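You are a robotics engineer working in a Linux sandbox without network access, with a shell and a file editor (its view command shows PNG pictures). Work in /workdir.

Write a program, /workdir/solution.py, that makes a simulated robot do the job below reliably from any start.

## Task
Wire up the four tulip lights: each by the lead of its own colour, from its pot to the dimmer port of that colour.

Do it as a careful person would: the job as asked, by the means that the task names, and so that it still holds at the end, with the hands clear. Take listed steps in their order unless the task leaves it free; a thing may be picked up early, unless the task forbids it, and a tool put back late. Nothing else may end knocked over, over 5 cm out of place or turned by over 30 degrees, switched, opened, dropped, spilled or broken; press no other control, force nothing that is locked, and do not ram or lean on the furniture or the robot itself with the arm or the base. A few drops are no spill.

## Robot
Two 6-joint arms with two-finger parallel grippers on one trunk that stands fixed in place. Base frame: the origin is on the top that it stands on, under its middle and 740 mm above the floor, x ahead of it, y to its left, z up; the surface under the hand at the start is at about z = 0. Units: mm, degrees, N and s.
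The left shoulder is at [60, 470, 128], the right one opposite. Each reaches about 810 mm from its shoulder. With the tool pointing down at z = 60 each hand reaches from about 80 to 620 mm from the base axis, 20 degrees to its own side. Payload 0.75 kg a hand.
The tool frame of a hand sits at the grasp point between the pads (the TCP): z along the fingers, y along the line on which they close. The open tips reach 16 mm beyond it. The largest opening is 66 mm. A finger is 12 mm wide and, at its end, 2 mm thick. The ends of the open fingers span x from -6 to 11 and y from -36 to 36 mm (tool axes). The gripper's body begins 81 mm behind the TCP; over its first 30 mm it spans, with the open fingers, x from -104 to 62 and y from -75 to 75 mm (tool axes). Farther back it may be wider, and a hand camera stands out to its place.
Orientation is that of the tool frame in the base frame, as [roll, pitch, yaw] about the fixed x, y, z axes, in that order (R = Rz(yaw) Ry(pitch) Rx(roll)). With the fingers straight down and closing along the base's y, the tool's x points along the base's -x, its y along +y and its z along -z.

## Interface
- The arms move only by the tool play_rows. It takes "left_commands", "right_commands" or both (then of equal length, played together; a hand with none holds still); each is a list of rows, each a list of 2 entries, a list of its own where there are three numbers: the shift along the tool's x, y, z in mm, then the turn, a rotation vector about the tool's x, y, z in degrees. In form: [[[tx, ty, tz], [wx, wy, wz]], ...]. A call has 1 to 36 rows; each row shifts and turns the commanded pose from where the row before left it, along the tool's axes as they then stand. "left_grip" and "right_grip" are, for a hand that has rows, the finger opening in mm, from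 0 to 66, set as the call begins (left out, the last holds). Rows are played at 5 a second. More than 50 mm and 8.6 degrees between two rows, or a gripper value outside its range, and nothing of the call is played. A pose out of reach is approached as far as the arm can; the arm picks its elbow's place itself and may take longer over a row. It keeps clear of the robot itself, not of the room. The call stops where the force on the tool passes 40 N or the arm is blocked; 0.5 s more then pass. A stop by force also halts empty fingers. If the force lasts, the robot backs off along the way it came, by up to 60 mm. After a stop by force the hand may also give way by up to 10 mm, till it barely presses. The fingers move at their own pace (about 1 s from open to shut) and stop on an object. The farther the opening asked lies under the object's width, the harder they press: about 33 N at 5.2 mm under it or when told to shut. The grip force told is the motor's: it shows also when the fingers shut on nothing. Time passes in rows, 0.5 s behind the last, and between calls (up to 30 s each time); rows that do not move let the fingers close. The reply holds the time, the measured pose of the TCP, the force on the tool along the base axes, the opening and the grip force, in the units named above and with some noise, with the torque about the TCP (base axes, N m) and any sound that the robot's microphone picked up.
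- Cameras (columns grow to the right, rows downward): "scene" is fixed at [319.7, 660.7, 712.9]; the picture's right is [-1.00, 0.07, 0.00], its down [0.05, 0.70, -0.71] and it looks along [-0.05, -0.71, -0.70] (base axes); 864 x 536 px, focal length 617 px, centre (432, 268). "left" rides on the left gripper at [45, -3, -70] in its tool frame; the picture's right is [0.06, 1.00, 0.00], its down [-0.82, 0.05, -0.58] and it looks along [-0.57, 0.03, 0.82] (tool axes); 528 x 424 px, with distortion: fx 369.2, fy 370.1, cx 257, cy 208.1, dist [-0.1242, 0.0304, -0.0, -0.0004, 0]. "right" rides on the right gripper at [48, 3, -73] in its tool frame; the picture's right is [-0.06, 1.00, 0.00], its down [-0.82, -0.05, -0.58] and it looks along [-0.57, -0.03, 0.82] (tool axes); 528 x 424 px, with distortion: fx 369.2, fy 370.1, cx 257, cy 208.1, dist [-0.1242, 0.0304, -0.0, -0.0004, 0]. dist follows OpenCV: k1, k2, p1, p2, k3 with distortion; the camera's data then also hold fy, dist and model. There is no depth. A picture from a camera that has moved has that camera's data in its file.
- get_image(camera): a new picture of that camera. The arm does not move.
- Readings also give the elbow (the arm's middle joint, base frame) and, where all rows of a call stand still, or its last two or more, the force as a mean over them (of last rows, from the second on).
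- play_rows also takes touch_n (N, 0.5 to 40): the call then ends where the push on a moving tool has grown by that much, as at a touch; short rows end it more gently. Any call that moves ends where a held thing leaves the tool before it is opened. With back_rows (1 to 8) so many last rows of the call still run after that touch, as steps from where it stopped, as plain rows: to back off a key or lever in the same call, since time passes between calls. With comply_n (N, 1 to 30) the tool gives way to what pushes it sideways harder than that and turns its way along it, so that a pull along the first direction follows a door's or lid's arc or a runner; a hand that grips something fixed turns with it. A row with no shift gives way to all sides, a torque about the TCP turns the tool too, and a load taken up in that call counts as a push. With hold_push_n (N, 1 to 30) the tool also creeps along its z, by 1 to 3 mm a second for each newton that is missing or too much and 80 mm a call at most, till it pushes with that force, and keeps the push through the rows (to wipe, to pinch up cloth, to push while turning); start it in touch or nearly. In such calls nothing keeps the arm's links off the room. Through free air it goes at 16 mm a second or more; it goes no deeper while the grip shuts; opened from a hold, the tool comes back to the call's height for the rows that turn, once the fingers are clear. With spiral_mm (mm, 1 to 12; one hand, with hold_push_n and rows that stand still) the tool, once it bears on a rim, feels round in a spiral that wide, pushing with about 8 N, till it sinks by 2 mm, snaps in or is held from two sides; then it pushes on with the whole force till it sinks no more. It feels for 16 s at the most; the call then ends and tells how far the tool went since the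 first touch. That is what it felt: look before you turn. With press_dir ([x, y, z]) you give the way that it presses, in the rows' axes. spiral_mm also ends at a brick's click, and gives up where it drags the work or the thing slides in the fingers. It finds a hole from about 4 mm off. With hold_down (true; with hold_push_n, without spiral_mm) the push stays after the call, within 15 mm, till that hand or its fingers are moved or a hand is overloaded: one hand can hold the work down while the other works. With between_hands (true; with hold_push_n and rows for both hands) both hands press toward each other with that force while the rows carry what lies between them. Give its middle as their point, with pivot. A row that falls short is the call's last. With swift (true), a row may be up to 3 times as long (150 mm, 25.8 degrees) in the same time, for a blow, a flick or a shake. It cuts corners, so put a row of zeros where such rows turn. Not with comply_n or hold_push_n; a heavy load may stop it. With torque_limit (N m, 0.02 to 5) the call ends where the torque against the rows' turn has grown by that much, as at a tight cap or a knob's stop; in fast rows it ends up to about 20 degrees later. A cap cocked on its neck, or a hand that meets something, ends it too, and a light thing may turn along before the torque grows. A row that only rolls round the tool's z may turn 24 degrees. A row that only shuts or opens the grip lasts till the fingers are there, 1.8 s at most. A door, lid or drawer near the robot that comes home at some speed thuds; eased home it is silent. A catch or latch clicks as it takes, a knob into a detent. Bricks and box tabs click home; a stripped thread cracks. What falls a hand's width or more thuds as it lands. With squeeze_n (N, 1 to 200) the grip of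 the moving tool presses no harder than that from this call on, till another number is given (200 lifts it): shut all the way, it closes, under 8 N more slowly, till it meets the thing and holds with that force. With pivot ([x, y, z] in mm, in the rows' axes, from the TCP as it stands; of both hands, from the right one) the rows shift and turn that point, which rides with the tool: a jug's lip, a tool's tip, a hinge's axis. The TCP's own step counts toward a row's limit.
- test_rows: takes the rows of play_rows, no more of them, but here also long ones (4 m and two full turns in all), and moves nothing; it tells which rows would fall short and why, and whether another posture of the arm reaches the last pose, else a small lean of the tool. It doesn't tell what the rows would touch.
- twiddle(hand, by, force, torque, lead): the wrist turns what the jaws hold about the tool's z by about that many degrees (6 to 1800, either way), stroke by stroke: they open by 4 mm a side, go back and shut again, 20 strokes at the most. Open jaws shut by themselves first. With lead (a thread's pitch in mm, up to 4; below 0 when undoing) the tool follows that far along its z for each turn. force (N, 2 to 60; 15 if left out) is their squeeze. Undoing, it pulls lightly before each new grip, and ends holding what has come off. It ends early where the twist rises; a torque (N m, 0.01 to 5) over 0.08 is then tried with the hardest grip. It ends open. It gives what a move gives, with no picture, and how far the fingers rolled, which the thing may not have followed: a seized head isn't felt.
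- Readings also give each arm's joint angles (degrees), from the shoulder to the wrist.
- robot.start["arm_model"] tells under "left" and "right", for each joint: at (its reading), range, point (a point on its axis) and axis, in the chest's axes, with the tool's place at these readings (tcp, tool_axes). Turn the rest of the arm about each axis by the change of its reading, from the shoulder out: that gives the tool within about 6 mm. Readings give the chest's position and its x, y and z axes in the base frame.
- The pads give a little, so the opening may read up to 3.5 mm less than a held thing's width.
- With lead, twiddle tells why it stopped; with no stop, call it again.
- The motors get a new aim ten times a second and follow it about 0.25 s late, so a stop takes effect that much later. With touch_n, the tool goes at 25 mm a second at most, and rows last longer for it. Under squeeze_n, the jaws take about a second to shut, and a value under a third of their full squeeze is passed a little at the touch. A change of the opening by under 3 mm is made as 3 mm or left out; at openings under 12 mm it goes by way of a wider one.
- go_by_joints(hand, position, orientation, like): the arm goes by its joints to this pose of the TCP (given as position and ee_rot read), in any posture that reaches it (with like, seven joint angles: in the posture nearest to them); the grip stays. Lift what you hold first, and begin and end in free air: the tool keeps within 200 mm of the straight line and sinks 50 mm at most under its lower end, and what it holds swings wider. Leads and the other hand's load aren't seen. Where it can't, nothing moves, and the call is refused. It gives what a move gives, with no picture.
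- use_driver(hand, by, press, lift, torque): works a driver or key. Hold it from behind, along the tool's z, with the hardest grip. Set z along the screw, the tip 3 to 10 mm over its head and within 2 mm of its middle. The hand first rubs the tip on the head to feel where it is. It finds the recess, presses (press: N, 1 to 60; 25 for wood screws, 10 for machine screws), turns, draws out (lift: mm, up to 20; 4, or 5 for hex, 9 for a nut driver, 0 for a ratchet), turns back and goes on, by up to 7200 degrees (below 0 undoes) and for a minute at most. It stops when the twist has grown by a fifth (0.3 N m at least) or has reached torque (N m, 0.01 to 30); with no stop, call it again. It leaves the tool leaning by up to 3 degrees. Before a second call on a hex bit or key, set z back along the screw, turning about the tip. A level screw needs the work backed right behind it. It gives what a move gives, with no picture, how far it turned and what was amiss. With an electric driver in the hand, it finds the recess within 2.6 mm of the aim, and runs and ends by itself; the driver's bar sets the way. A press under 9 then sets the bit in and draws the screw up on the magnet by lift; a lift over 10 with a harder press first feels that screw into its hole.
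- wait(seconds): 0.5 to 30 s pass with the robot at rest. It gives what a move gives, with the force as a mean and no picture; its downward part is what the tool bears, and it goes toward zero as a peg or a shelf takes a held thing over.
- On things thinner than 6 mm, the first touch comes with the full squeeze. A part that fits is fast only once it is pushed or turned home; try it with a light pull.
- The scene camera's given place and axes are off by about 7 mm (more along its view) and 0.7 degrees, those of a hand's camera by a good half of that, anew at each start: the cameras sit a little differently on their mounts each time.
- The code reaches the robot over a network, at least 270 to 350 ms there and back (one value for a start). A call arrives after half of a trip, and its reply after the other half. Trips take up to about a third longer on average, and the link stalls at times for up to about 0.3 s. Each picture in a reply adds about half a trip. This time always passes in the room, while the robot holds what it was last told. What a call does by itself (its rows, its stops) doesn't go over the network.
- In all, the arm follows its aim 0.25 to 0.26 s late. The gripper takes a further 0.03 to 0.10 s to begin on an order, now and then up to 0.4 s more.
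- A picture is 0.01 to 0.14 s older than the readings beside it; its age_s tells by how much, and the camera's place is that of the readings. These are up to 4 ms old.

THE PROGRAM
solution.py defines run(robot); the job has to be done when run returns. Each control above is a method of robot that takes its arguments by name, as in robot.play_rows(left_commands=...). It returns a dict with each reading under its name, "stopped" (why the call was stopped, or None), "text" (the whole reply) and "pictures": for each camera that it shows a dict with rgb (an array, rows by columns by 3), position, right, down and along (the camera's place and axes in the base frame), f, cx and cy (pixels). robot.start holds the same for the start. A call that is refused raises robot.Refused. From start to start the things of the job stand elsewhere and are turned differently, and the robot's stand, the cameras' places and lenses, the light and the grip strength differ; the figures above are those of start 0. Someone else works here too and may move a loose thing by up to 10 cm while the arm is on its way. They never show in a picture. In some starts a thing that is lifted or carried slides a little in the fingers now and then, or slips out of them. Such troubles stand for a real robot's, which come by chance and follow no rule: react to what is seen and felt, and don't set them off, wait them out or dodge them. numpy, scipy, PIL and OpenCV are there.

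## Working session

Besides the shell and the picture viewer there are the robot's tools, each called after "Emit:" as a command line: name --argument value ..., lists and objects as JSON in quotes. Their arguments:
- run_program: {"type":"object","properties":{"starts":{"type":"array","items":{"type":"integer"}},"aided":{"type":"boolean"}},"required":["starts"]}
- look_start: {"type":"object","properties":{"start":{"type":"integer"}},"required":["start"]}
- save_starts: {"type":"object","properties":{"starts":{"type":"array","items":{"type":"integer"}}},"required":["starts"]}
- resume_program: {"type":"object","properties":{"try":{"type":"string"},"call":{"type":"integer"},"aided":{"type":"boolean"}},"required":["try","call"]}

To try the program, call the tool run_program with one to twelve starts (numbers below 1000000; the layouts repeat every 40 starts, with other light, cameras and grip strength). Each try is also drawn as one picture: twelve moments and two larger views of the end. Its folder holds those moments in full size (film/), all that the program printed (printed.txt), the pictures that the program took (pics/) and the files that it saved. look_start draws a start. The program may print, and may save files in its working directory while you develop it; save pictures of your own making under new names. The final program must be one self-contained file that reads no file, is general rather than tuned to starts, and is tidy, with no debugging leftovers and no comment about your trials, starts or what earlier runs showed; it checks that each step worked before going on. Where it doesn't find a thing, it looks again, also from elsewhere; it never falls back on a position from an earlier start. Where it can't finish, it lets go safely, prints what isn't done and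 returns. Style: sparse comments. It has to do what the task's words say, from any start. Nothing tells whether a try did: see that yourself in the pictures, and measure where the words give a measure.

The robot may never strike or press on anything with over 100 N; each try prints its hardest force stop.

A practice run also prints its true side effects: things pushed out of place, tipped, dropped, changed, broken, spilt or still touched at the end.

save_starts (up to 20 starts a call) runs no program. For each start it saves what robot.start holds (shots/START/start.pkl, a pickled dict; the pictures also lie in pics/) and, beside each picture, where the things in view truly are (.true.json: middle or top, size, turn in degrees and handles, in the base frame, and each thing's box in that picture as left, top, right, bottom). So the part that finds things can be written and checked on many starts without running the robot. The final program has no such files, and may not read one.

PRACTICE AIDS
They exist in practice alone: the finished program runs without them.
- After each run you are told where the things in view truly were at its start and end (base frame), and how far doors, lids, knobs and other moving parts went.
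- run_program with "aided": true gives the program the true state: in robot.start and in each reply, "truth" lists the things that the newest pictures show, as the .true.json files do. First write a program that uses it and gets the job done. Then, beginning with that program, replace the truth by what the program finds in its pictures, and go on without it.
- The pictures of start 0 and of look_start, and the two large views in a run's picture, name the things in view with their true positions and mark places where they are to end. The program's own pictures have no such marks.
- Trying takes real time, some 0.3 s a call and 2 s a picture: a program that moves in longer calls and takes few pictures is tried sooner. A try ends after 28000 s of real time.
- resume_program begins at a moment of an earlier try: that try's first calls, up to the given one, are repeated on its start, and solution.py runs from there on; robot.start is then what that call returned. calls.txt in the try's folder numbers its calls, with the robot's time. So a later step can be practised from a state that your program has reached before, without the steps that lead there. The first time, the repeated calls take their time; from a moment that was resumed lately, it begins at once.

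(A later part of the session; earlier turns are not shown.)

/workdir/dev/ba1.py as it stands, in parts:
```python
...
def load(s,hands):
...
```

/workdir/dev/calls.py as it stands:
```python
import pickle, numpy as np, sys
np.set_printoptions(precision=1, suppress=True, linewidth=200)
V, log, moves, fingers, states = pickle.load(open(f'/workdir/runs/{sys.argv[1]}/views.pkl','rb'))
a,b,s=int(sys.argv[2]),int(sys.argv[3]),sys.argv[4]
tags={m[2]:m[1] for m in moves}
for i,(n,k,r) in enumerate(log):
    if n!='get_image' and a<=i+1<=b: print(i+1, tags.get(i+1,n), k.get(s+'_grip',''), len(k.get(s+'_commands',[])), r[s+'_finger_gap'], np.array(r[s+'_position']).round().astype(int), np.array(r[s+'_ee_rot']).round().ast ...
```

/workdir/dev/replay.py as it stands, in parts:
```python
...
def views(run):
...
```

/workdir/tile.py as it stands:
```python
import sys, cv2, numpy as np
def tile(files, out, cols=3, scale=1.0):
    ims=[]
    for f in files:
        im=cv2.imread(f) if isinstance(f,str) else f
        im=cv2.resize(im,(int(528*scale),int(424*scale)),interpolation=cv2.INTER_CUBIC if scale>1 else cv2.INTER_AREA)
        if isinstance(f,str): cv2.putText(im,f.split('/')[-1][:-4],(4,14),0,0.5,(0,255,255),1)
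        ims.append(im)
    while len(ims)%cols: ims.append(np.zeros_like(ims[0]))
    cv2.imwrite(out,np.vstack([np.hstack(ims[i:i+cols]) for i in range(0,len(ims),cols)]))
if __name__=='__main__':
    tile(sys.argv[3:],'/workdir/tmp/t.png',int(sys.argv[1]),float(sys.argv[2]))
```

View /workdir/runs/036_start52/film.png

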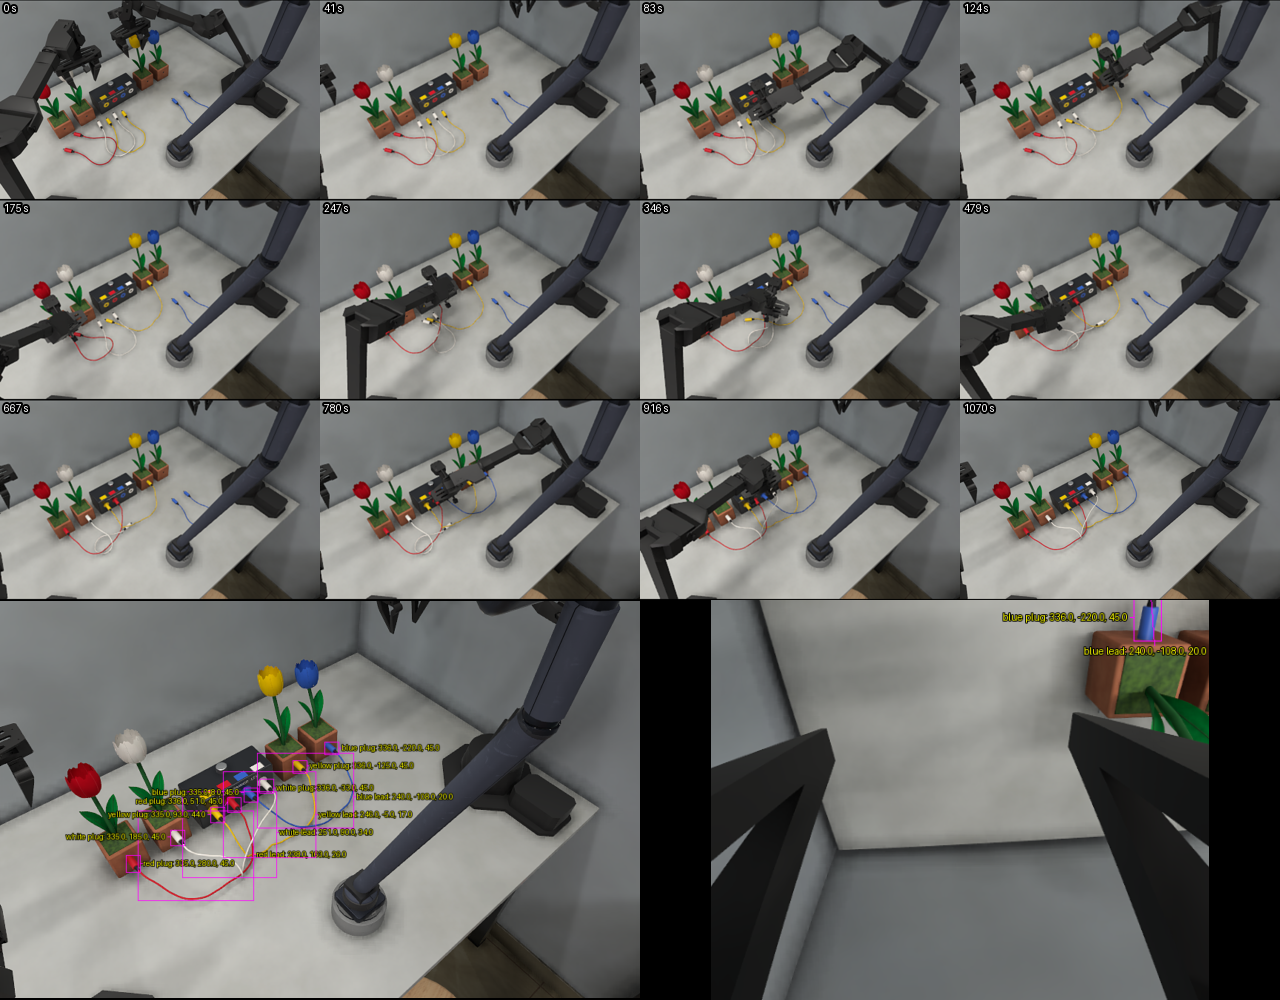

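```bash
cd /workdir; grep -n -i -E "snap|click|pop|heard" runs/036_start52/log.txt | cut -c1-160; sed -n 151,183p runs/036_start52/log.txt | cut -c1-170; sed -n 386,408p runs/036_start52/log.txt | cut -c1-170
```

```text
53:   >> 70 heard: snap
82:   >> 106 heard: snap
113:   >> 144 heard: snap
142:   >> 185 heard: thud
177:   >> 234 heard: snap
207:   >> 273 heard: snap
293:   >> 400 heard: snap
320:   >> 434 heard: snap
336:   >> 457 heard: thud
371:   >> 501 heard: snap
[201 v53] === connect 2 yellow [-41.6  87.8   6.9] h57.9 r-0.8 s0.95  61.96436005914091
[203 v54]   holes 2:[-0.   0.2] 1:[0.3 0.1]
[203 v54]   plugs y[-58.  79.]48 0.90
[203 v54] examined yellow [-58.   79.1   6.8] h48.2 r-0.5 s0.90 T[ 1.6  0.8 -0.1] h48 r0
[203 v54] pick left Grasp(tilt=30, forward=3, swing=0.0, lean=0.0)
[209 v54]   approach [ 0.5  0.8 -1.1]
[211 v55]   over  [-1.1  0.1  2. ] -1 yellow [-58.8  78.3   8.8] h47.4 r-6.8 s0.72 T[ 2.4  1.6 -2.1] h48 r0
[213 v55]   gap 12.3
[214 v56]   held [ 0.4  0.2 -4.8] 30.5 gap 12.3 | yellow [-58.3  79.3   6.9] h48.2 r-0.4 s0.80 T[ 1.9  0.6 -0.1] h48 r0
[218 v57]   mouth 2 [-0.22 -0.02]
[218 v57]   held [ 0.3  0.2 -4.7] 30.2 gap 12.5 | yellow [-44.2  60.3  44.8] h-0.1 r0.4 s0.91 T[ 2.   1.6 -0. ] h0 r1
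[219 v57]   approach [-1.2 -0.4 -0.2]
[220 v58]   held [ 0.4  0.2 -4.8] 30.3 gap 12.3 | yellow [-27.2  62.   44.5] h0.2 r-0.2 s0.91 T[ 2.1  0.9 -0.8] h0 r0
[221 v58]   push adv 0.0 F 0.0 lift 0.0 at [-23.1  60.8  41.4] [-6. 10.  2.] 
[222 v58]   push adv 1.3 F 0.0 lift 0.0 at [-21.7  61.7  41.3] [-5. 11.  0.] 
[223 v58]   push adv 2.7 F 0.0 lift 0.0 at [-20.   62.7  41.5] [-5.  9.  3.] 
[224 v58]   push adv 4.5 F 0.0 lift 0.0 at [-19.4  62.7  41.3] [-6. 11.  4.] 
[225 v58]   push adv 5.1 F 3.0 lift 0.0 at [-18.2  62.6  41.2] [-6.  6.  6.] 
[226 v58]   push adv 6.3 F 3.0 lift 0.0 at [-17.9  62.5  41.1] [-8. 14.  4.] 
[227 v58]   push adv 6.6 F 6.0 lift 0.0 at [-17.2  62.5  41.3] [-5.  7.  7.] 
[228 v58]   push adv 7.3 F 10.0 lift 0.0 at [-16.7  62.5  41.3] [-12.   9.   7.] 
[229 v59]   held [ 0.1  0.2 -4.7] 29.8 gap 12.5 | yellow [-19.3  62.5  45.1] h1.1 r0.0 s0.87 T[ 2.2  1.4 -0.3] h1 r0
[230 v59]   push adv 7.8 F 14.0 lift 0.0 at [-15.9  62.5  41.3] [-17.  15.   6.] 
[231 v60]   held [ 0.2  0.2 -4.7] 29.7 gap 12.5 | yellow [-18.5  62.4  45.1] h1.3 r0.1 s0.87 T[ 2.4  1.5 -0.3] h1 r0
[232 v60]   push adv 8.6 F 18.0 lift 0.1 at [-13.4  62.8  41.2] [-17.  15.   4.] 
[233 v61]   held [ 0.2  0.2 -4.8] 29.7 gap 12.5 | yellow [-16.2  62.7  45.1] h1.1 r0.1 s0.85 T[ 2.   1.3 -0.4] h1 r0
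   >> 234 heard: snap
[234 v61]   push adv 11.0 F 18.0 lift 0.1 at [-11.   62.9  41. ] [-17.  16.   4.] 
[235 v61]   push adv 13.4 F 18.0 lift 0.1 at [-10.9  63.   40.9] [-21.  15.   6.] 
[236 v61] pushed True
[237 v62]   held [ 0.3  0.2 -4.9] 29.2 gap 12.6 | yellow [-13.8  62.9  45.1] h0.5 r0.3 s0.82 T[ 2.7  1.1 -0.4] h0 r0
[240 v63] seated 2 yellow [-13.5  62.8  44.9] h0.5 r0.2 s0.82 T[ 2.4  1.1 -0.2] h0 r0
[242 v64]   plugs w[-133.  -40.]-80 0.79 | w[-148.  -17.]-97 0.61
[516 v132] === reseat 2 None None
[519 v133] seated 2 yellow [-15.1  63.1  44.9] h0.1 r2.0 s0.94 T[ 2.8  0.5 -1.6] h0 r3
[522 v133]   approach [-0.7 -0.4  0. ]
[523 v133]   gap 12.6
[524 v134]   held [-5.2  0.3 -0.4] 26.4 gap 12.6 | yellow [-14.3  62.7  44.1] h1.2 r3.6 s0.85 T[ 2.   0.9 -0.8] h2 r4
[525 v134]   push adv 0.0 F 0.0 lift 0.0 at [-18.5  62.6  41.2] [-9. 14.  4.] 
[526 v134]   push adv 0.2 F 3.0 lift 0.0 at [-18.6  62.4  40.9] [-9. 12.  3.] 
[527 v134]   push adv 0.2 F 6.0 lift 0.0 at [-18.6  62.5  40.8] [-6. 10.  4.] 
[528 v134]   push adv 0.2 F 10.0 lift 0.0 at [-18.6  62.5  40.5] [-8. -3. 11.] 
[529 v135]   held [-5.2  0.3 -0.6] 25.6 gap 12.6 | yellow [-14.4  62.8  43.7] h1.3 r4.4 s0.87 T[ 2.1  0.7 -0.4] h2 r5
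[530 v135]   push adv 0.2 F 14.0 lift 1.5 at [-18.4  62.6  40.4] [-12.   4.   5.] 
[531 v136]   held [-5.3  0.3 -0.6] 25.4 gap 12.6 | yellow [-14.3  62.8  43.6] h1.2 r4.5 s0.86 T[ 2.   0.7 -0.3] h2 r5
[532 v136]   push adv 0.2 F 18.0 lift 3.0 at [-18.5  62.8  40.5] [-12.   3.   1.] 
[533 v137]   held [-5.3  0.2 -0.4] 25.4 gap 12.6 | yellow [-14.   62.8  43.5] h0.7 r4.5 s0.86 T[ 1.7  0.7 -0.3] h2 r5
[534 v137]   push adv 0.2 F 22.0 lift 4.0 at [-18.4  62.9  40.5] [-13.  10.  -1.] 
[535 v138]   held [-5.3  0.2 -0.4] 25.4 gap 12.6 | yellow [-14.   63.   43.7] h0.5 r4.5 s0.86 T[ 1.7  0.6 -0.4] h2 r5
[536 v138]   push adv 0.3 F 26.0 lift 4.0 at [-18.2  62.9  40.6] [-12.  11.  -3.] 
[537 v139]   held [-5.3  0.2 -0.4] 25.4 gap 12.6 | yellow [-14.   63.   43.8] h0.5 r4.2 s0.85 T[ 1.7  0.5 -0.6] h1 r4
[538 v139] pushed True
[539 v140]   held [-5.3  0.2 -0.4] 25.4 gap 12.6 | yellow [-13.9  62.8  43.7] h0.7 r4.2 s0.85 T[ 1.6  0.7 -0.5] h2 r4
[542 v141] seated 2 yellow [-15.6  62.7  44.8] h0.8 r2.8 s0.79 T[ 3.3  0.9 -1.5] h2 r4
[542 v141] reseat STOPPED a yellow plug is not home
[542 v141] recover
```

```bash
cd /workdir; sed -n '120,150p;238,264p;328,342p' runs/036_start52/log.txt | cut -c1-190; python3 dev/calls.py 036_start52 452 462 left | cut -c1-200
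```

```text
[152 v45] === connect 1 white [-48.7  98.9   6.9] h32.5 r-0.9 s0.79  0.042328430835022524
[154 v46]   holes 1:[-0.4 -0. ]
[154 v46]   plugs y[-49.  82.]33 0.90 | w[-46.  53.]-1 0.96 | w[-49.  99.]33 0.81
[154 v46] examined white [-48.8  99.1   7. ] h33.2 r-0.1 s0.81 T[1.6 0.6 0.3] h33 r0
[154 v46] pick left Grasp(tilt=30, forward=3, swing=0.0, lean=0.0)
[157 v46]   approach [ 0.2  0.7 -1.3]
[159 v47]   over  [-0.2 -0.2  0. ] -0 white [-48.8  98.8   7. ] h33.2 r-0.3 s0.79 T[1.6 0.9 0.2] h33 r0
   >> 163 stopped in row 4 (left hand): the force on the tool passed its limit at 42 N (the readings are from after the 
[163 v47] connect STOPPED stopped in row 4 (left hand): the force on the tool passed its limit at 42 N (the readings are from after the stop); the commanded pose is now the measured one
[163 v47] recover
[166 v47] search
[168 v48]   plugs y[-43.  83.]34 0.92 | w[-43. 100.]29 0.90 | w[-46.  53.]-4 0.89
[168 v48] === connect 1 white [-43.2  99.6   6.9] h29.0 r-0.9 s0.90  0.0
[170 v49]   holes 1:[ 0.2 -0.4]
[170 v49]   plugs y[-43.  82.]34 0.91 | w[-46.  53.]-4 0.94 | w[-44.  99.]29 0.82
[170 v49] examined white [-43.6  99.4   7. ] h29.2 r-0.0 s0.82 T[1.3 0.3 0.1] h29 r0
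[170 v49] pick left Grasp(tilt=30, forward=3, swing=0.0, lean=0.0)
[174 v49]   approach [-0.5 -0.4  0.1]
[176 v50]   over  [-0.3  0.1  0.1] 0 white [-44.   99.4   7.1] h29.4 r-0.2 s0.82 T[1.6 0.4 0. ] h29 r0
[181 v50] connect STOPPED the fingers do not get down beside a white plug
[181 v50] recover
[184 v50] search
   >> 185 heard: thud
[186 v51]   plugs y[-42.  88.]58 0.95 | w[-78. -33.]-58 0.86 | w[-114.   -5.]-74 0.81
[186 v51] === drag 1 white [-78.2 -33.2   6.9] h-58.4 r-0.4 s0.86  0.0
[188 v52]   holes 5:[-0.5  0.1]
[188 v52]   plugs w[-80. -31.]-56 0.93 | w[-114.   -5.]-75 0.83
[188 v52] examined white [-80.4 -30.5   9.1] h-56.0 r-7.9 s0.93 T[ 2.1  1.5 -0.3] h-56 r-8
[194 v52]   approach [-0.6 -0.9 -1.4]
[196 v53]   over  [-0.2 -0.4  0.1] 0 white [-80.8 -30.6   9.2] h-56.0 r-7.9 s0.84 T[ 2.5  1.5 -0.4] h-56 r-8
[198 v53]   gap 5.2
[321 v82] === drag 5 white [-110.    0.    7.] h-93.5 r0.0 s0.00  2.0976305913353954
[323 v83]   plugs b[-146. -195.]2 0.99 | b[-148. -268.]-6 0.98 | w[-114.   15.]-84 0.95
[323 v83] examined white [-114.3   14.9    9.2] h-83.6 r-7.6 s0.95 T[ 2.2  0.4 -0.9] h-85 r-7
[328 v83]   approach [-0.4 -0.8  0.3]
[330 v84]   over  [-0. -0. -0.] 0 white [-114.3   15.     9.1] h-83.5 r-7.5 s0.96 T[ 2.2  0.4 -0.9] h-85 r-7
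[333 v84]   gap 3.1
[335 v84] drag STOPPED the hand did not get where it was sent
[335 v84] recover
[338 v84] search
[340 v85]   plugs 
[342 v86]   plugs 
[344 v87]   plugs 
[346 v88]   plugs w[-122.   33.]-77 0.83
[346 v88] === drag 5 white [-122.2   32.7    9. ] h-77.3 r-9.5 s0.83  113.07752961944529
[348 v89]   holes 5:[0.3 0. ]
[348 v89]   plugs b[-148. -267.]-4 0.99 | b[-146. -195.]-1 0.98
[350 v90]   holes 5:[ 0.4 -0. ]
[350 v90]   plugs b[-148. -266.]-0 0.99 | b[-146. -194.]-0 0.96
[352 v91]   holes 4:[0.3 0.1] 5:[0.3 0.2]
[352 v91]   plugs w[-120.   32.]-84 0.85
[352 v91] examined white [-120.2   31.6    6.9] h-84.4 r-0.7 s0.85 T[ 3.2  0.7 -0.4] h-85 r0
[357 v91]   approach [ 0.2 -0.4 -0.5]
[359 v92]   over  [-0.3 -0.1  0.2] -1 white [-120.3   31.9    7.1] h-85.0 r-0.2 s0.82 T[ 3.3  0.5 -0.7] h-85 r0
[362 v92]   gap 2.9
   >> 363 stopped in row 10 (left hand): the force on the tool passed its limit at 40 N (the readings are from after the
[363 v92] drag STOPPED stopped in row 10 (left hand): the force on the tool passed its limit at 40 N (the readings are from after the stop); the commanded pose is now the measured one
[363 v92] recover
[444 v113]   plugs 
[446 v114]   plugs w[-122.   43.]-75 0.82
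[446 v114] === drag 5 white [-121.7   43.4    6.9] h-75.4 r-1.0 s0.82  138.5418909610259
[448 v115]   holes 5:[ 0.2 -0. ]
[448 v115]   plugs w[-122.   43.]-78 0.92
[448 v115] examined white [-122.2   43.2    7. ] h-77.7 r-0.2 s0.92 T[ 2.3  1.1 -0.5] h-78 r0
[452 v115]   approach [-0.  -0.6  0. ]
[454 v116]   over  [-0.   0.1  0.2] -0 white [-122.2   43.2    7.2] h-77.8 r-0.2 s0.85 T[ 2.2  1.1 -0.7] h-78 r0
   >> 457 heard: thud
[457 v116]   gap 2.6
   >> 458 stopped in row 10 (left hand): the force on the tool passed its limit at 40 N (the readings are from after the
[458 v116] drag STOPPED stopped in row 10 (left hand): the force on the tool passed its limit at 40 N (the readings are from after the stop); the commanded pose is now the measured one
[458 v116] recover
[461 v116] search
[463 v117]   plugs w[-134.   56.]-100 0.90
452 follow  6 1.0 [219 101  39] [179  20 101] [-3 10  2] [ 65   8 121   7  31 -20] 
453 grip 17.0 2 17.2 [219 100  39] [179  20 101] [ 0 -1  0] [ 65   8 121   7  31 -20] 
455 follow  5 17.2 [221  93  22] [179  21 100] [-3  7  5] [ 65  11 121   9  27 -22] 
456 follow  1 17.2 [222  94  21] [179  21 101] [2 0 7] [ 65  11 121   8  27 -20] 
457 grip 0 2 2.6 [224  95  21] [178  21 100] [2 5 6] [ 65  12 121   7  27 -20] 
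458 play_rows  10 2.3 [214 119  43] [176  26 103] [5 2 1] [ 66   3 129   2  22 -12] stopped in row 10 (left hand): the force on the to
459 go_by_joints  0 2.3 [216 120  43] [176  26 103] [2 3 0] [ 66   3 129   2  22 -12] 
460 grip 22.0 2 22.4 [215 120  43] [176  25 103] [ 2 -2  3] [ 66   3 129   2  22 -12] 
461 follow  7 22.4 [194 139  73] [176  24 103] [  6 -10  -4] [ 68  -5 132  -1  29  -7] 
462 follow 66.0 15 65.7 [186 165 132] [ 180   10 -166] [-3 10 -3] [ 74  -3 113 -11  70  91] 
```

```bash
cd /workdir; grep -c thud runs/03[3-6]*/log.txt; grep -c "passed its limit" runs/03[3-6]*/log.txt | tr '\n' ' '
```

```text
runs/033_start34/log.txt:0
runs/034_start13/log.txt:0
runs/034_start3/log.txt:0
runs/034_start34/log.txt:0
runs/034_start9/log.txt:0
runs/035_start49/log.txt:0
runs/036_start40/log.txt:0
runs/036_start41/log.txt:0
runs/036_start42/log.txt:0
runs/036_start43/log.txt:0
runs/036_start44/log.txt:0
runs/036_start45/log.txt:0
runs/036_start46/log.txt:0
runs/036_start47/log.txt:0
runs/036_start48/log.txt:0
runs/036_start50/log.txt:0
runs/036_start51/log.txt:0
runs/036_start52/log.txt:2
runs/033_start34/log.txt:1 runs/034_start13/log.txt:0 runs/034_start3/log.txt:1 runs/034_start34/log.txt:1 runs/034_start9/log.txt:2 runs/035_start49/log.txt:0 runs/036_start40/log.txt:1 runs/036_start41/log.txt:0 runs/036_start42/log.txt:3 runs/036_start43/log.txt:0 runs/036_start44/log.txt:0 runs/036_start45/log.txt:0 runs/036_start46/log.txt:0 runs/036_start47/log.txt:0 runs/036_start48/log.txt:0 runs/036_start50/log.txt:1 runs/036_start51/log.txt:0 runs/036_start52/log.txt:6 
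```

```bash
cd /workdir; ls runs/036_start52/v04[6-9]* runs/036_start52/v05[0-1]*; python3 tile.py 3 0.9 runs/036_start52/v04[6-9]* runs/036_start52/v05[0-1]*; python3 dev/calls.py 036_start52 155 186 left | cut -c1-150
```

```text
runs/036_start52/v046_look_at_examine.jpg
runs/036_start52/v047_pinch.jpg
runs/036_start52/v048_look_at_look_with_either.jpg
runs/036_start52/v049_look_at_examine.jpg
runs/036_start52/v050_pinch.jpg
runs/036_start52/v051_look_at_look_with_either.jpg
155 grip 2.0 2 2.7 [270 107  58] [-180   19 -149] [ 0 -1  5] [ 69  20  98 -20  66 109] 
156 follow  4 2.7 [272 107  68] [-179   30 -148] [-4 12  0] [ 73  22  96 -31  72 117] 
157 follow  8 2.7 [288 118  37] [-179   31 -148] [-1  0  4] [ 71  24  99 -33  67 119] 
158 grip 17.0 2 16.6 [288 118  37] [-179   31 -148] [ 0  1 -1] [ 71  24  99 -33  67 119] 
160 follow  6 16.9 [295 114  31] [-177   31 -148] [ -3 -12  21] [ 70  25 100 -35  63 119] 
161 follow  4 16.9 [296 115  31] [-177   30 -148] [-9 -6 24] [ 70  25 100 -34  63 119] 
162 follow  4 16.6 [297 117  31] [-177   30 -148] [-11  -9  35] [ 70  25 100 -34  63 119] 
163 play_rows  4 16.5 [296 120  31] [-178   30 -148] [-1  1  3] [ 70  24 101 -34  64 119] stopped in row 4 (left hand): the force on the too
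164 go_by_joints  0 16.5 [297 120  32] [-178   30 -148] [ 1 -6  9] [ 70  24 101 -34  64 119] 
165 grip 22.0 2 21.4 [297 120  32] [-178   30 -148] [0 1 1] [ 70  24 101 -34  64 119] 
166 follow  7 21.4 [266 110  58] [-179   31 -148] [ 2  0 -8] [ 74  22  98 -32  71 119] 
167 follow 66.0 10 66.0 [187  90 184] [-180    1  171] [ 0 -1 -7] [72  8 88 -1 83 63] 
169 follow 66.0 10 66.0 [275 112  51] [ 180   19 -152] [ 0 -2  5] [ 68  20 100 -21  64 105] 
171 grip 2.0 2 1.0 [275 113  49] [ 180   19 -152] [-2  5  2] [ 68  20 100 -21  64 106] 
172 follow  9 1.0 [290 120  35] [-180   30 -152] [-4 10  2] [ 70  24 101 -34  64 115] 
173 follow  6 1.0 [293 120  37] [-179   31 -152] [-1 -2  5] [ 70  24 101 -34  64 116] 
174 follow  6 1.0 [292 118  39] [-180   30 -152] [-1 -2  4] [ 70  24 100 -34  65 115] 
175 grip 17.0 2 17.2 [292 118  38] [-180   30 -152] [-1  0  0] [ 70  24 100 -34  65 115] 
177 follow  6 17.2 [301 115  32] [-177   31 -152] [ -3 -10  20] [ 70  24 101 -36  61 116] 
178 follow  4 17.2 [302 115  31] [-177   31 -152] [ -5 -13  29] [ 69  24 102 -36  61 116] 
179 follow  4 16.0 [299 125  25] [-180   30 -152] [-11  -1  31] [ 69  24 102 -35  62 116] 
180 follow  2 15.7 [304 122  26] [-179   30 -152] [-17  11  30] [ 69  25 101 -35  62 116] 
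181 follow  2 15.9 [304 122  25] [-179   31 -152] [-3 -4 38] [ 69  25 102 -36  61 117] 
182 go_by_joints  0 17.0 [302 124  22] [-179   31 -152] [-3  9  4] [ 69  25 102 -36  61 117] 
183 grip 22.0 2 22.0 [302 124  23] [-179   31 -152] [0 0 0] [ 69  25 102 -36  61 117] 
184 follow  7 22.0 [270 116  49] [ 179   31 -153] [  1   0 -10] [ 74  22 101 -33  68 117] 
185 follow 66.0 10 66.0 [189  90 184] [180   1 171] [-1 -2 -7] [72  8 88 -1 83 63] 
```

View /workdir/tmp/t.png

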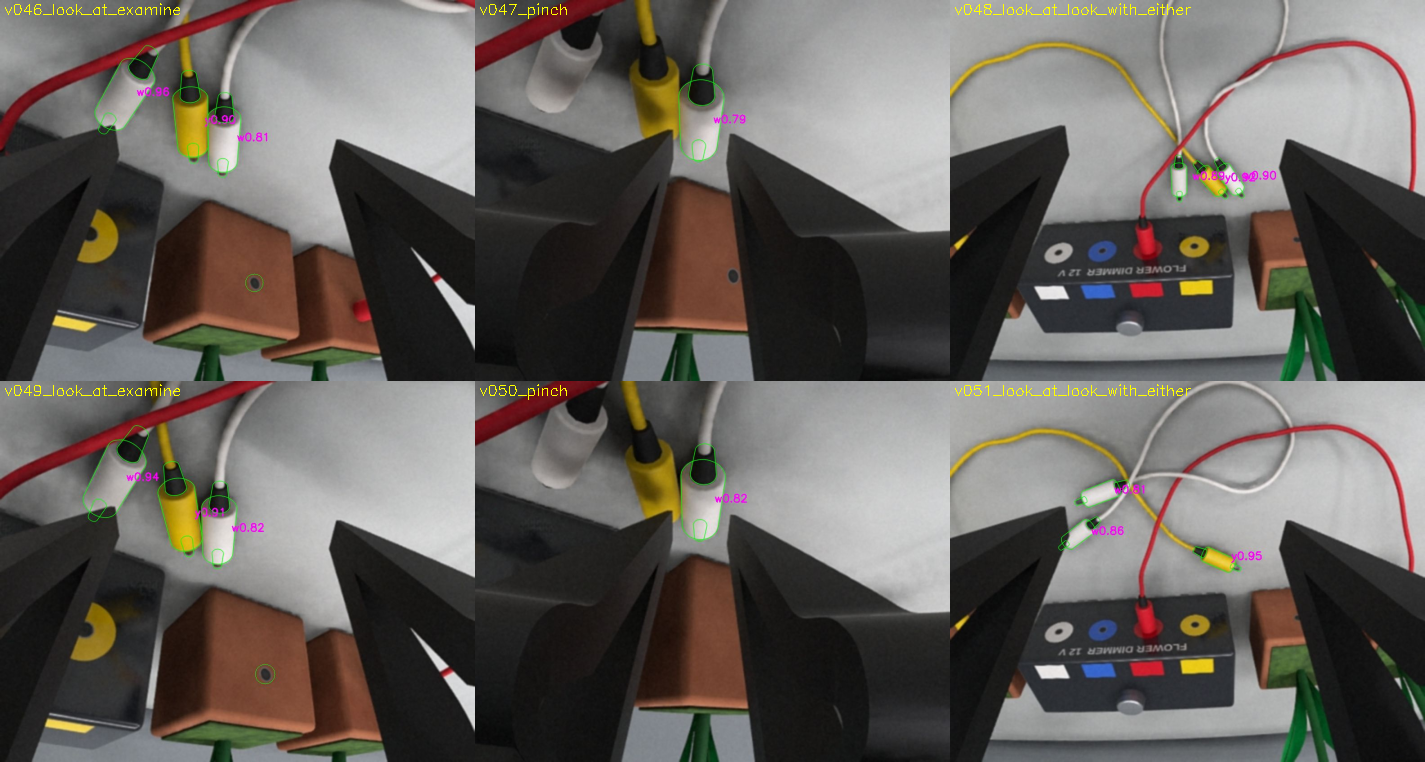

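```bash
cd /workdir; python3 tile.py 3 0.9 runs/036_start52/v08[34]* runs/036_start52/v088* runs/036_start52/v09[12]*  runs/036_start52/v114* runs/036_start52/v11[567]*; python3 dev/calls.py 036_start52 328 338 left | cut -c1-150;  python3 dev/calls.py 036_start52 357 366 left | cut -c1-150
```

```text
328 follow  6 2.9 [230  74  43] [179  21  95] [-4  8  3] [ 64  12 114  11  34 -29] 
329 grip 17.0 2 16.9 [230  74  43] [179  21  95] [-1  0  0] [ 64  12 114  11  34 -29] 
331 follow  7 16.8 [233  67  23] [178  21  95] [-3 10  7] [ 64  16 114  12  30 -30] 
332 follow  1 16.8 [233  66  22] [179  21  96] [-3 11  6] [ 64  16 114  12  31 -29] 
333 grip 0 2 3.1 [231  65  22] [179  21  96] [-1  6  6] [ 64  16 113  12  31 -29] 
334 follow  10 3.6 [212  96  40] [176  23  95] [ 28 -13   2] [ 66   7 123   8  26 -25] 
335 go_by_joints  0 3.0 [217  98  40] [175  23  94] [5 3 3] [ 65   7 123   8  26 -25] 
336 go_by_joints  0 3.0 [219  99  40] [175  23  94] [0 4 1] [ 65   7 123   7  26 -26] 
337 grip 22.0 2 22.0 [218  99  40] [175  23  94] [ 3 -2  4] [ 65   7 123   7  26 -26] 
338 follow  6 22.0 [200 118  67] [175  22  94] [  6 -10  -5] [ 67   0 126   4  32 -21] 
357 follow  6 2.1 [225  90  39] [179  20  94] [-5 10  3] [ 63  10 118  12  33 -32] 
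358 grip 17.0 2 17.2 [225  90  39] [179  21  94] [1 0 0] [ 63  10 118  12  33 -32] 
360 follow  5 17.4 [229  82  22] [178  21  94] [-3  9  5] [ 63  14 118  13  30 -32] 
361 follow  2 17.8 [228  83  21] [178  20  94] [ 8 -8 -1] [ 64  14 118  13  30 -32] 
362 grip 0 2 2.9 [229  84  22] [178  21  94] [ 8 -7  0] [ 64  14 118  13  30 -32] 
363 play_rows  10 1.3 [219 113  40] [175  24  95] [ 5  1 -1] [ 64   5 127  10  24 -28] stopped in row 10 (left hand): the force on the to
364 go_by_joints  0 1.3 [221 113  41] [175  24  95] [ 5 -3  3] [ 64   5 127   9  24 -27] 
365 grip 22.0 2 22.4 [222 114  41] [175  25  95] [0 0 2] [ 64   5 127   9  24 -28] 
366 follow  6 22.4 [202 133  70] [175  23  95] [  5 -10  -4] [ 66  -3 129   5  30 -22] 
```

View /workdir/tmp/t.png

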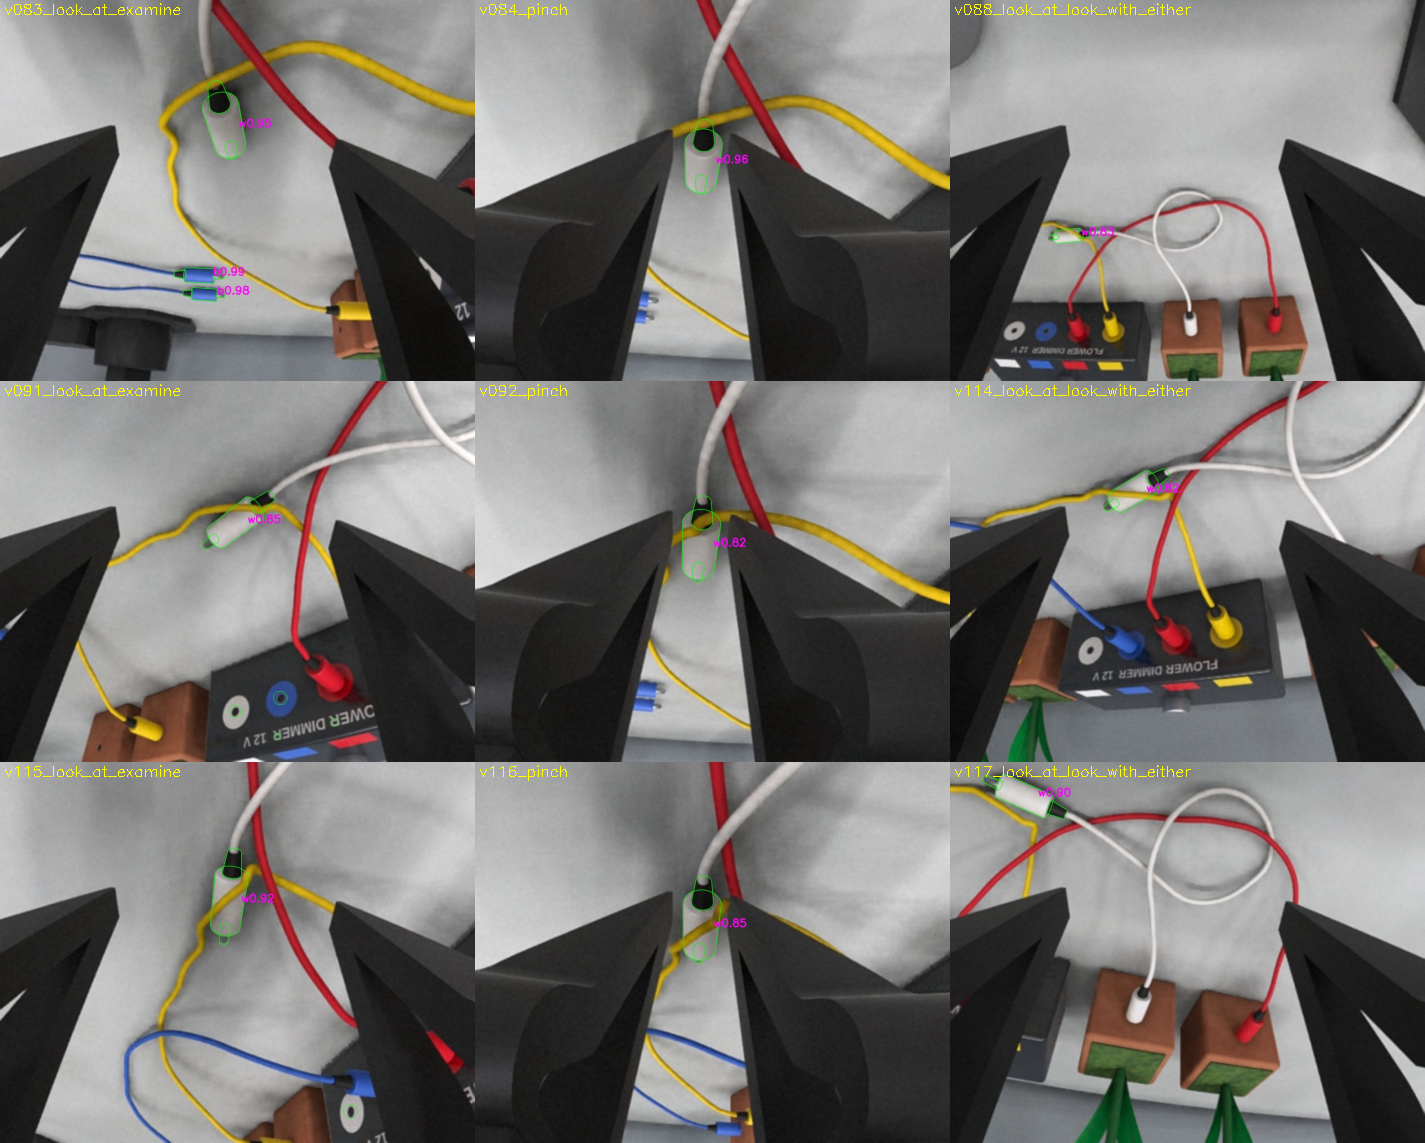

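```bash
cd /workdir; ls -d runs/0[23]*| wc -l; ls -d runs/* | sed 's/.*\///; s/_.*//' | sort | uniq -c | tail -16 | tr '\n' ';'; echo; for r in runs/02[5-9]* runs/03*; do grep -H STOPPED $r/log.txt; done 2>/dev/null | sed 's/runs\///; s/\/log.txt:/ /' | cut -c1-120 | awk '{print}' | sed 's/(left hand)//; s/(right hand)//; s/the force on the tool passed its limit at//' | cut -c1-100
```

```text
76
      4 021;      6 022;      1 023;      6 024;      1 025;      1 026;     10 027;      1 028;      1 029;      8 030;      8 031;     10 032;      1 033;      4 034;      1 035;     12 036;
025_start27 [23 v1] connect STOPPED stopped in row 8 :  40 N (the r
025_start27 [81 v18] connect STOPPED a white plug is not where it was seen
025_start27 [123 v33] search STOPPED the hand did not get where it was sent
025_start27 [165 v49] search STOPPED a white plug was not found
025_start27 [209 v64] connect STOPPED a white plug does not sit right in the fingers
027_start11 [9 v1] prepare STOPPED out of reach
027_start12 [106 v28] connect STOPPED a white plug is not where it was seen
027_start12 [304 v75] connect STOPPED stopped in row 1 :  41 N (the 
027_start12 [306 v75] search STOPPED the hand did not get where it was sent
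027_start12 [308 v75] connect STOPPED the hand did not get where it was sent
027_start13 [130 v34] connect STOPPED a plug did not find its hole
027_start5 [172 v44] connect STOPPED stopped in row 6 : the held thing left the tool; the commanded 
027_start5 [231 v55] connect STOPPED there is no clear way
027_start5 [232 v55] search STOPPED there is no clear way
027_start5 [232 v55] search STOPPED there is no clear way
027_start5 [232 v55] search STOPPED there is no clear way
027_start5 [232 v55] connect STOPPED a yellow plug is not where it was seen
027_start5 [232 v55] search STOPPED there is no clear way
027_start5 [232 v55] search STOPPED there is no clear way
027_start5 [232 v55] search STOPPED there is no clear way
027_start5 [232 v55] search STOPPED there is no clear way
027_start5 [232 v55] connect STOPPED a white plug is not where it was seen
027_start5 [232 v55] search STOPPED there is no clear way
027_start5 [232 v55] search STOPPED there is no clear way
027_start5 [232 v55] connect STOPPED a blue plug is not where it was seen
027_start5 [232 v55] search STOPPED there is no clear way
027_start5 [232 v55] search STOPPED there is no clear way
027_start5 [232 v55] search STOPPED there is no clear way
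027_start5 [232 v55] search STOPPED there is no clear way
027_start5 [232 v55] search STOPPED there is no clear way
027_start5 [232 v55] search STOPPED there is no clear way
027_start5 [232 v55] search STOPPED there is no clear way
027_start5 [232 v55] search STOPPED there is no clear way
027_start5 [232 v55] search STOPPED there is no clear way
027_start5 [232 v55] search STOPPED there is no clear way
027_start5 [232 v55] search STOPPED there is no clear way
027_start5 [232 v55] search STOPPED there is no clear way
027_start5 [232 v55] search STOPPED there is no clear way
027_start5 [232 v55] search STOPPED there is no clear way
027_start5 [232 v55] search STOPPED there is no clear way
027_start5 [232 v55] search STOPPED there is no clear way
027_start5 [232 v55] search STOPPED there is no clear way
027_start5 [232 v55] search STOPPED there is no clear way
027_start5 [232 v55] search STOPPED there is no clear way
027_start5 [232 v55] search STOPPED there is no clear way
027_start5 [232 v55] search STOPPED there is no clear way
027_start5 [232 v55] search STOPPED there is no clear way
027_start5 [232 v55] search STOPPED there is no clear way
027_start5 [232 v55] search STOPPED there is no clear way
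027_start5 [232 v55] search STOPPED there is no clear way
027_start9 [129 v35] connect STOPPED a white plug was missed
027_start9 [143 v37] connect STOPPED the hand is held off its way
027_start9 [147 v37] search STOPPED the hand did not get where it was sent
027_start9 [263 v63] connect STOPPED stopped in row 6 :  44 N (the r
027_start9 [302 v79] search STOPPED a white plug was not found
027_start9 [353 v93] connect STOPPED the hand did not get where it was sent
027_start9 [394 v102] connect STOPPED the hand did not get where it was sent
027_start9 [411 v107] connect STOPPED the hand did not get where it was sent
027_start9 [440 v117] connect STOPPED the hand did not get where it was sent
027_start9 [448 v119] connect STOPPED the hand did not get where it was sent
027_start9 [458 v122] connect STOPPED the hand did not get where it was sent
027_start9 [485 v132] connect STOPPED the hand did not get where it was sent
027_start9 [502 v136] connect STOPPED stopped in row 4 :  40 N (the
027_start9 [521 v141] connect STOPPED the hand did not get where it was sent
027_start9 [545 v148] connect STOPPED stopped in row 6 :  54 N (the
027_start9 [564 v153] connect STOPPED the hand did not get where it was sent
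027_start9 [604 v169] search STOPPED a white plug was not found
027_start9 [626 v176] connect STOPPED stopped in row 5 :  49 N (the
027_start9 [645 v180] connect STOPPED stopped in row 5 :  48 N (the
027_start9 [685 v196] search STOPPED a white plug was not found
027_start9 [709 v203] connect STOPPED a white plug was missed
028_start11 [290 v79] connect STOPPED a blue plug is not where it was seen
028_start11 [299 v81] search STOPPED the arm fell short
028_start11 [328 v94] drag STOPPED a blue plug is not where it was seen
028_start11 [407 v119] search STOPPED a blue plug was not found
028_start11 [417 v121] search STOPPED the arm fell short
028_start11 [453 v137] search STOPPED a blue plug was not found
028_start11 [490 v153] search STOPPED a blue plug was not found
028_start11 [496 v154] connect STOPPED a blue plug is out of reach
028_start11 [531 v170] search STOPPED a blue plug was not found
028_start11 [568 v186] search STOPPED a blue plug was not found
028_start11 [578 v188] search STOPPED the arm fell short
028_start11 [614 v204] search STOPPED a blue plug was not found
028_start11 [651 v220] search STOPPED a blue plug was not found
028_start11 [661 v222] search STOPPED the arm fell short
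028_start11 [697 v238] search STOPPED a blue plug was not found
028_start11 [734 v254] search STOPPED a blue plug was not found
028_start11 [740 v255] connect STOPPED a blue plug is out of reach
028_start11 [775 v271] search STOPPED a blue plug was not found
028_start11 [812 v287] search STOPPED a blue plug was not found
028_start11 [818 v288] connect STOPPED a blue plug is out of reach
028_start11 [853 v304] search STOPPED a blue plug was not found
028_start11 [890 v320] search STOPPED a blue plug was not found
028_start11 [900 v322] search STOPPED the arm fell short
028_start11 [936 v338] search STOPPED a blue plug was not found
028_start11 [973 v354] search STOPPED a blue plug was not found
028_start11 [983 v356] search STOPPED the arm fell short
028_start11 [1019 v372] search STOPPED a blue plug was not found
028_start11 [1056 v388] search STOPPED a blue plug was not found
028_start11 [1066 v390] search STOPPED the arm fell short
028_start11 [1102 v406] search STOPPED a blue plug was not found
028_start11 [1139 v422] search STOPPED a blue plug was not found
028_start11 [1149 v424] search STOPPED the arm fell short
028_start11 [1185 v440] search STOPPED a blue plug was not found
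030_start16 [152 v39] connect STOPPED a white plug is not home
030_start18 [323 v78] drag STOPPED a red plug is out of reach
030_start18 [326 v78] connect STOPPED a red plug is out of reach
030_start18 [339 v82] connect STOPPED a red plug is out of reach
030_start18 [349 v85] connect STOPPED a red plug is out of reach
030_start18 [361 v89] connect STOPPED a red plug is out of reach
030_start18 [376 v94] drag STOPPED a red plug is out of reach
030_start18 [386 v97] connect STOPPED a red plug is out of reach
030_start18 [395 v100] connect STOPPED a red plug is out of reach
030_start18 [409 v105] drag STOPPED a red plug is out of reach
030_start18 [419 v108] connect STOPPED a red plug is out of reach
030_start18 [428 v111] connect STOPPED a red plug is out of reach
030_start18 [442 v116] drag STOPPED a red plug is out of reach
030_start18 [452 v119] connect STOPPED a red plug is out of reach
030_start18 [464 v123] connect STOPPED a red plug is out of reach
030_start18 [479 v128] drag STOPPED a red plug is out of reach
030_start18 [489 v131] connect STOPPED a red plug is out of reach
030_start18 [498 v134] connect STOPPED a red plug is out of reach
030_start18 [512 v139] drag STOPPED a red plug is out of reach
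030_start18 [522 v142] connect STOPPED a red plug is out of reach
030_start9 [115 v32] connect STOPPED a white plug is out of reach
030_start9 [292 v74] connect STOPPED a white plug was missed
030_start9 [363 v86] connect STOPPED stopped in row 9 :  40 N (the 
030_start9 [404 v96] connect STOPPED a plug would not line up with its socket
030_start9 [429 v101] connect STOPPED the fingers do not get down beside a white plug
030_start9 [443 v103] drag STOPPED the boot of a white plug was missed
031_start9 [130 v36] drag STOPPED the boot of a white plug was missed
031_start9 [336 v81] connect STOPPED stopped in row 7 : the held thing left the tool; the commanded 
032_start34 [47 v13] connect STOPPED a white plug has shifted in the fingers
032_start34 [190 v42] connect STOPPED a yellow plug does not sit right in the fingers
032_start34 [391 v87] connect STOPPED a yellow plug was missed
032_start34 [410 v90] drag STOPPED the boot of a yellow plug was missed
032_start34 [426 v92] drag STOPPED the hand did not get where it was sent
033_start34 [46 v10] connect STOPPED a yellow plug has shifted in the fingers
034_start34 [174 v50] connect STOPPED a yellow plug has been pushed out of reach
034_start9 [132 v37] drag STOPPED the boot of a white plug was missed
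034_start9 [160 v43] drag STOPPED the hand did not get where it was sent
034_start9 [399 v98] connect STOPPED a white plug was missed
034_start9 [435 v105] connect STOPPED stopped in row 12 :  40 N (th
035_start49 [129 v37] drag STOPPED the boot of a white plug was missed
036_start42 [163 v52] search STOPPED a blue plug was not found
036_start42 [199 v68] search STOPPED a blue plug was not found
036_start51 [185 v46] connect STOPPED the fingers do not get down beside a white plug
036_start52 [163 v47] connect STOPPED stopped in row 4 :  42 N (the 
036_start52 [181 v50] connect STOPPED the fingers do not get down beside a white plug
036_start52 [296 v77] connect STOPPED a white plug does not sit right in the fingers
036_start52 [314 v82] connect STOPPED a white plug has shifted in the fingers
036_start52 [335 v84] drag STOPPED the hand did not get where it was sent
036_start52 [363 v92] drag STOPPED stopped in row 10 :  40 N (the re
036_start52 [458 v116] drag STOPPED stopped in row 10 :  40 N (the r
036_start52 [542 v141] reseat STOPPED a yellow plug is not home
036_start52 [569 v149] reseat STOPPED a yellow plug is not home
```

```bash
cd /workdir; for r in runs/02[5-9]* runs/03*; do awk -v r=$r '/=== /{d=($0 ~ /=== drag/)} d && /  gap /{print r, $0}' $r/log.txt; done 2>/dev/null | sed 's/runs\///' | tr '\n' ';'
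```

```text
029_start11 [297 v79]   gap 6.0;030_start9 [346 v84]   gap 6.1;030_start9 [443 v103]   gap 0.0;031_start18 [41 v12]   gap 6.5;031_start9 [130 v36]   gap 1.2;031_start9 [154 v43]   gap 7.3;032_start34 [410 v90]   gap 1.7;032_start34 [424 v92]   gap 5.8;032_start34 [444 v96]   gap 4.8;033_start34 [23 v5]   gap 6.2;034_start34 [197 v55]   gap 5.0;034_start9 [132 v37]   gap 0.0;034_start9 [158 v43]   gap 6.2;034_start9 [418 v102]   gap 5.5;035_start49 [129 v37]   gap 0.0;035_start49 [144 v40]   gap 6.8;036_start42 [233 v79]   gap 5.3;036_start48 [238 v66]   gap 5.1;036_start51 [42 v13]   gap 5.9;036_start51 [204 v50]   gap 5.3;036_start52 [198 v53]   gap 5.2;036_start52 [333 v84]   gap 3.1;036_start52 [362 v92]   gap 2.9;036_start52 [457 v116]   gap 2.6;
```

```bash
cd /workdir; cat > tmp/desc.py <<'E'
import pickle, glob, numpy as np
for r in sorted(glob.glob('runs/03[3-6]*')):
    try: V, log, moves, fingers, states = pickle.load(open(r + '/views.pkl', 'rb'))
    except Exception as e: continue
    for v in V:
        if v['tag'] != 'pinch': continue
        s = v['side']; seq = []
        for name, k, rep in log[v['call']:v['call'] + 8]:
            if name != 'play_rows' or (s + '_grip') in k: break
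            seq.append((rep[s + '_position'][2], rep[s + '_ft_force'][2]))
        if len(seq) >= 3: print(r[5:], v['call'], ' '.join(f'{z:.0f}/{f:.0f}' for z, f in seq), name, k.get(s + '_grip'))
E
python3 tmp/desc.py
```

```text
034_start3 231 25/6 27/2 24/6 play_rows 0
034_start9 125 37/4 29/8 27/11 27/11 26/12 26/13 play_rows 0
034_start9 152 27/7 26/10 25/8 25/9 25/13 play_rows 0
034_start9 377 22/6 22/-1 22/-0 22/5 22/6 play_rows 0
034_start9 393 23/4 22/8 22/7 22/8 22/9 play_rows 0
035_start49 125 37/6 25/6 24/6 play_rows 0
035_start49 321 23/5 22/5 21/12 21/8 21/12 play_rows 0
036_start41 132 29/5 23/5 16/1 play_rows 0
036_start42 396 18/7 19/3 17/8 play_rows 0
036_start43 249 26/14 27/12 26/15 26/17 21/16 play_rows 0
036_start44 285 18/5 18/3 16/-5 play_rows 0
036_start51 180 23/9 20/13 20/16 20/16 19/18 go_by_joints None
036_start51 218 27/0 17/5 17/-3 16/-3 play_rows 0
036_start52 159 31/21 31/24 31/35 31/3 go_by_joints None
036_start52 176 32/20 31/29 25/31 26/30 25/38 go_by_joints None
036_start52 250 24/6 24/4 22/6 22/8 play_rows 0
036_start52 289 21/8 21/6 21/5 21/9 20/6 play_rows 0
```

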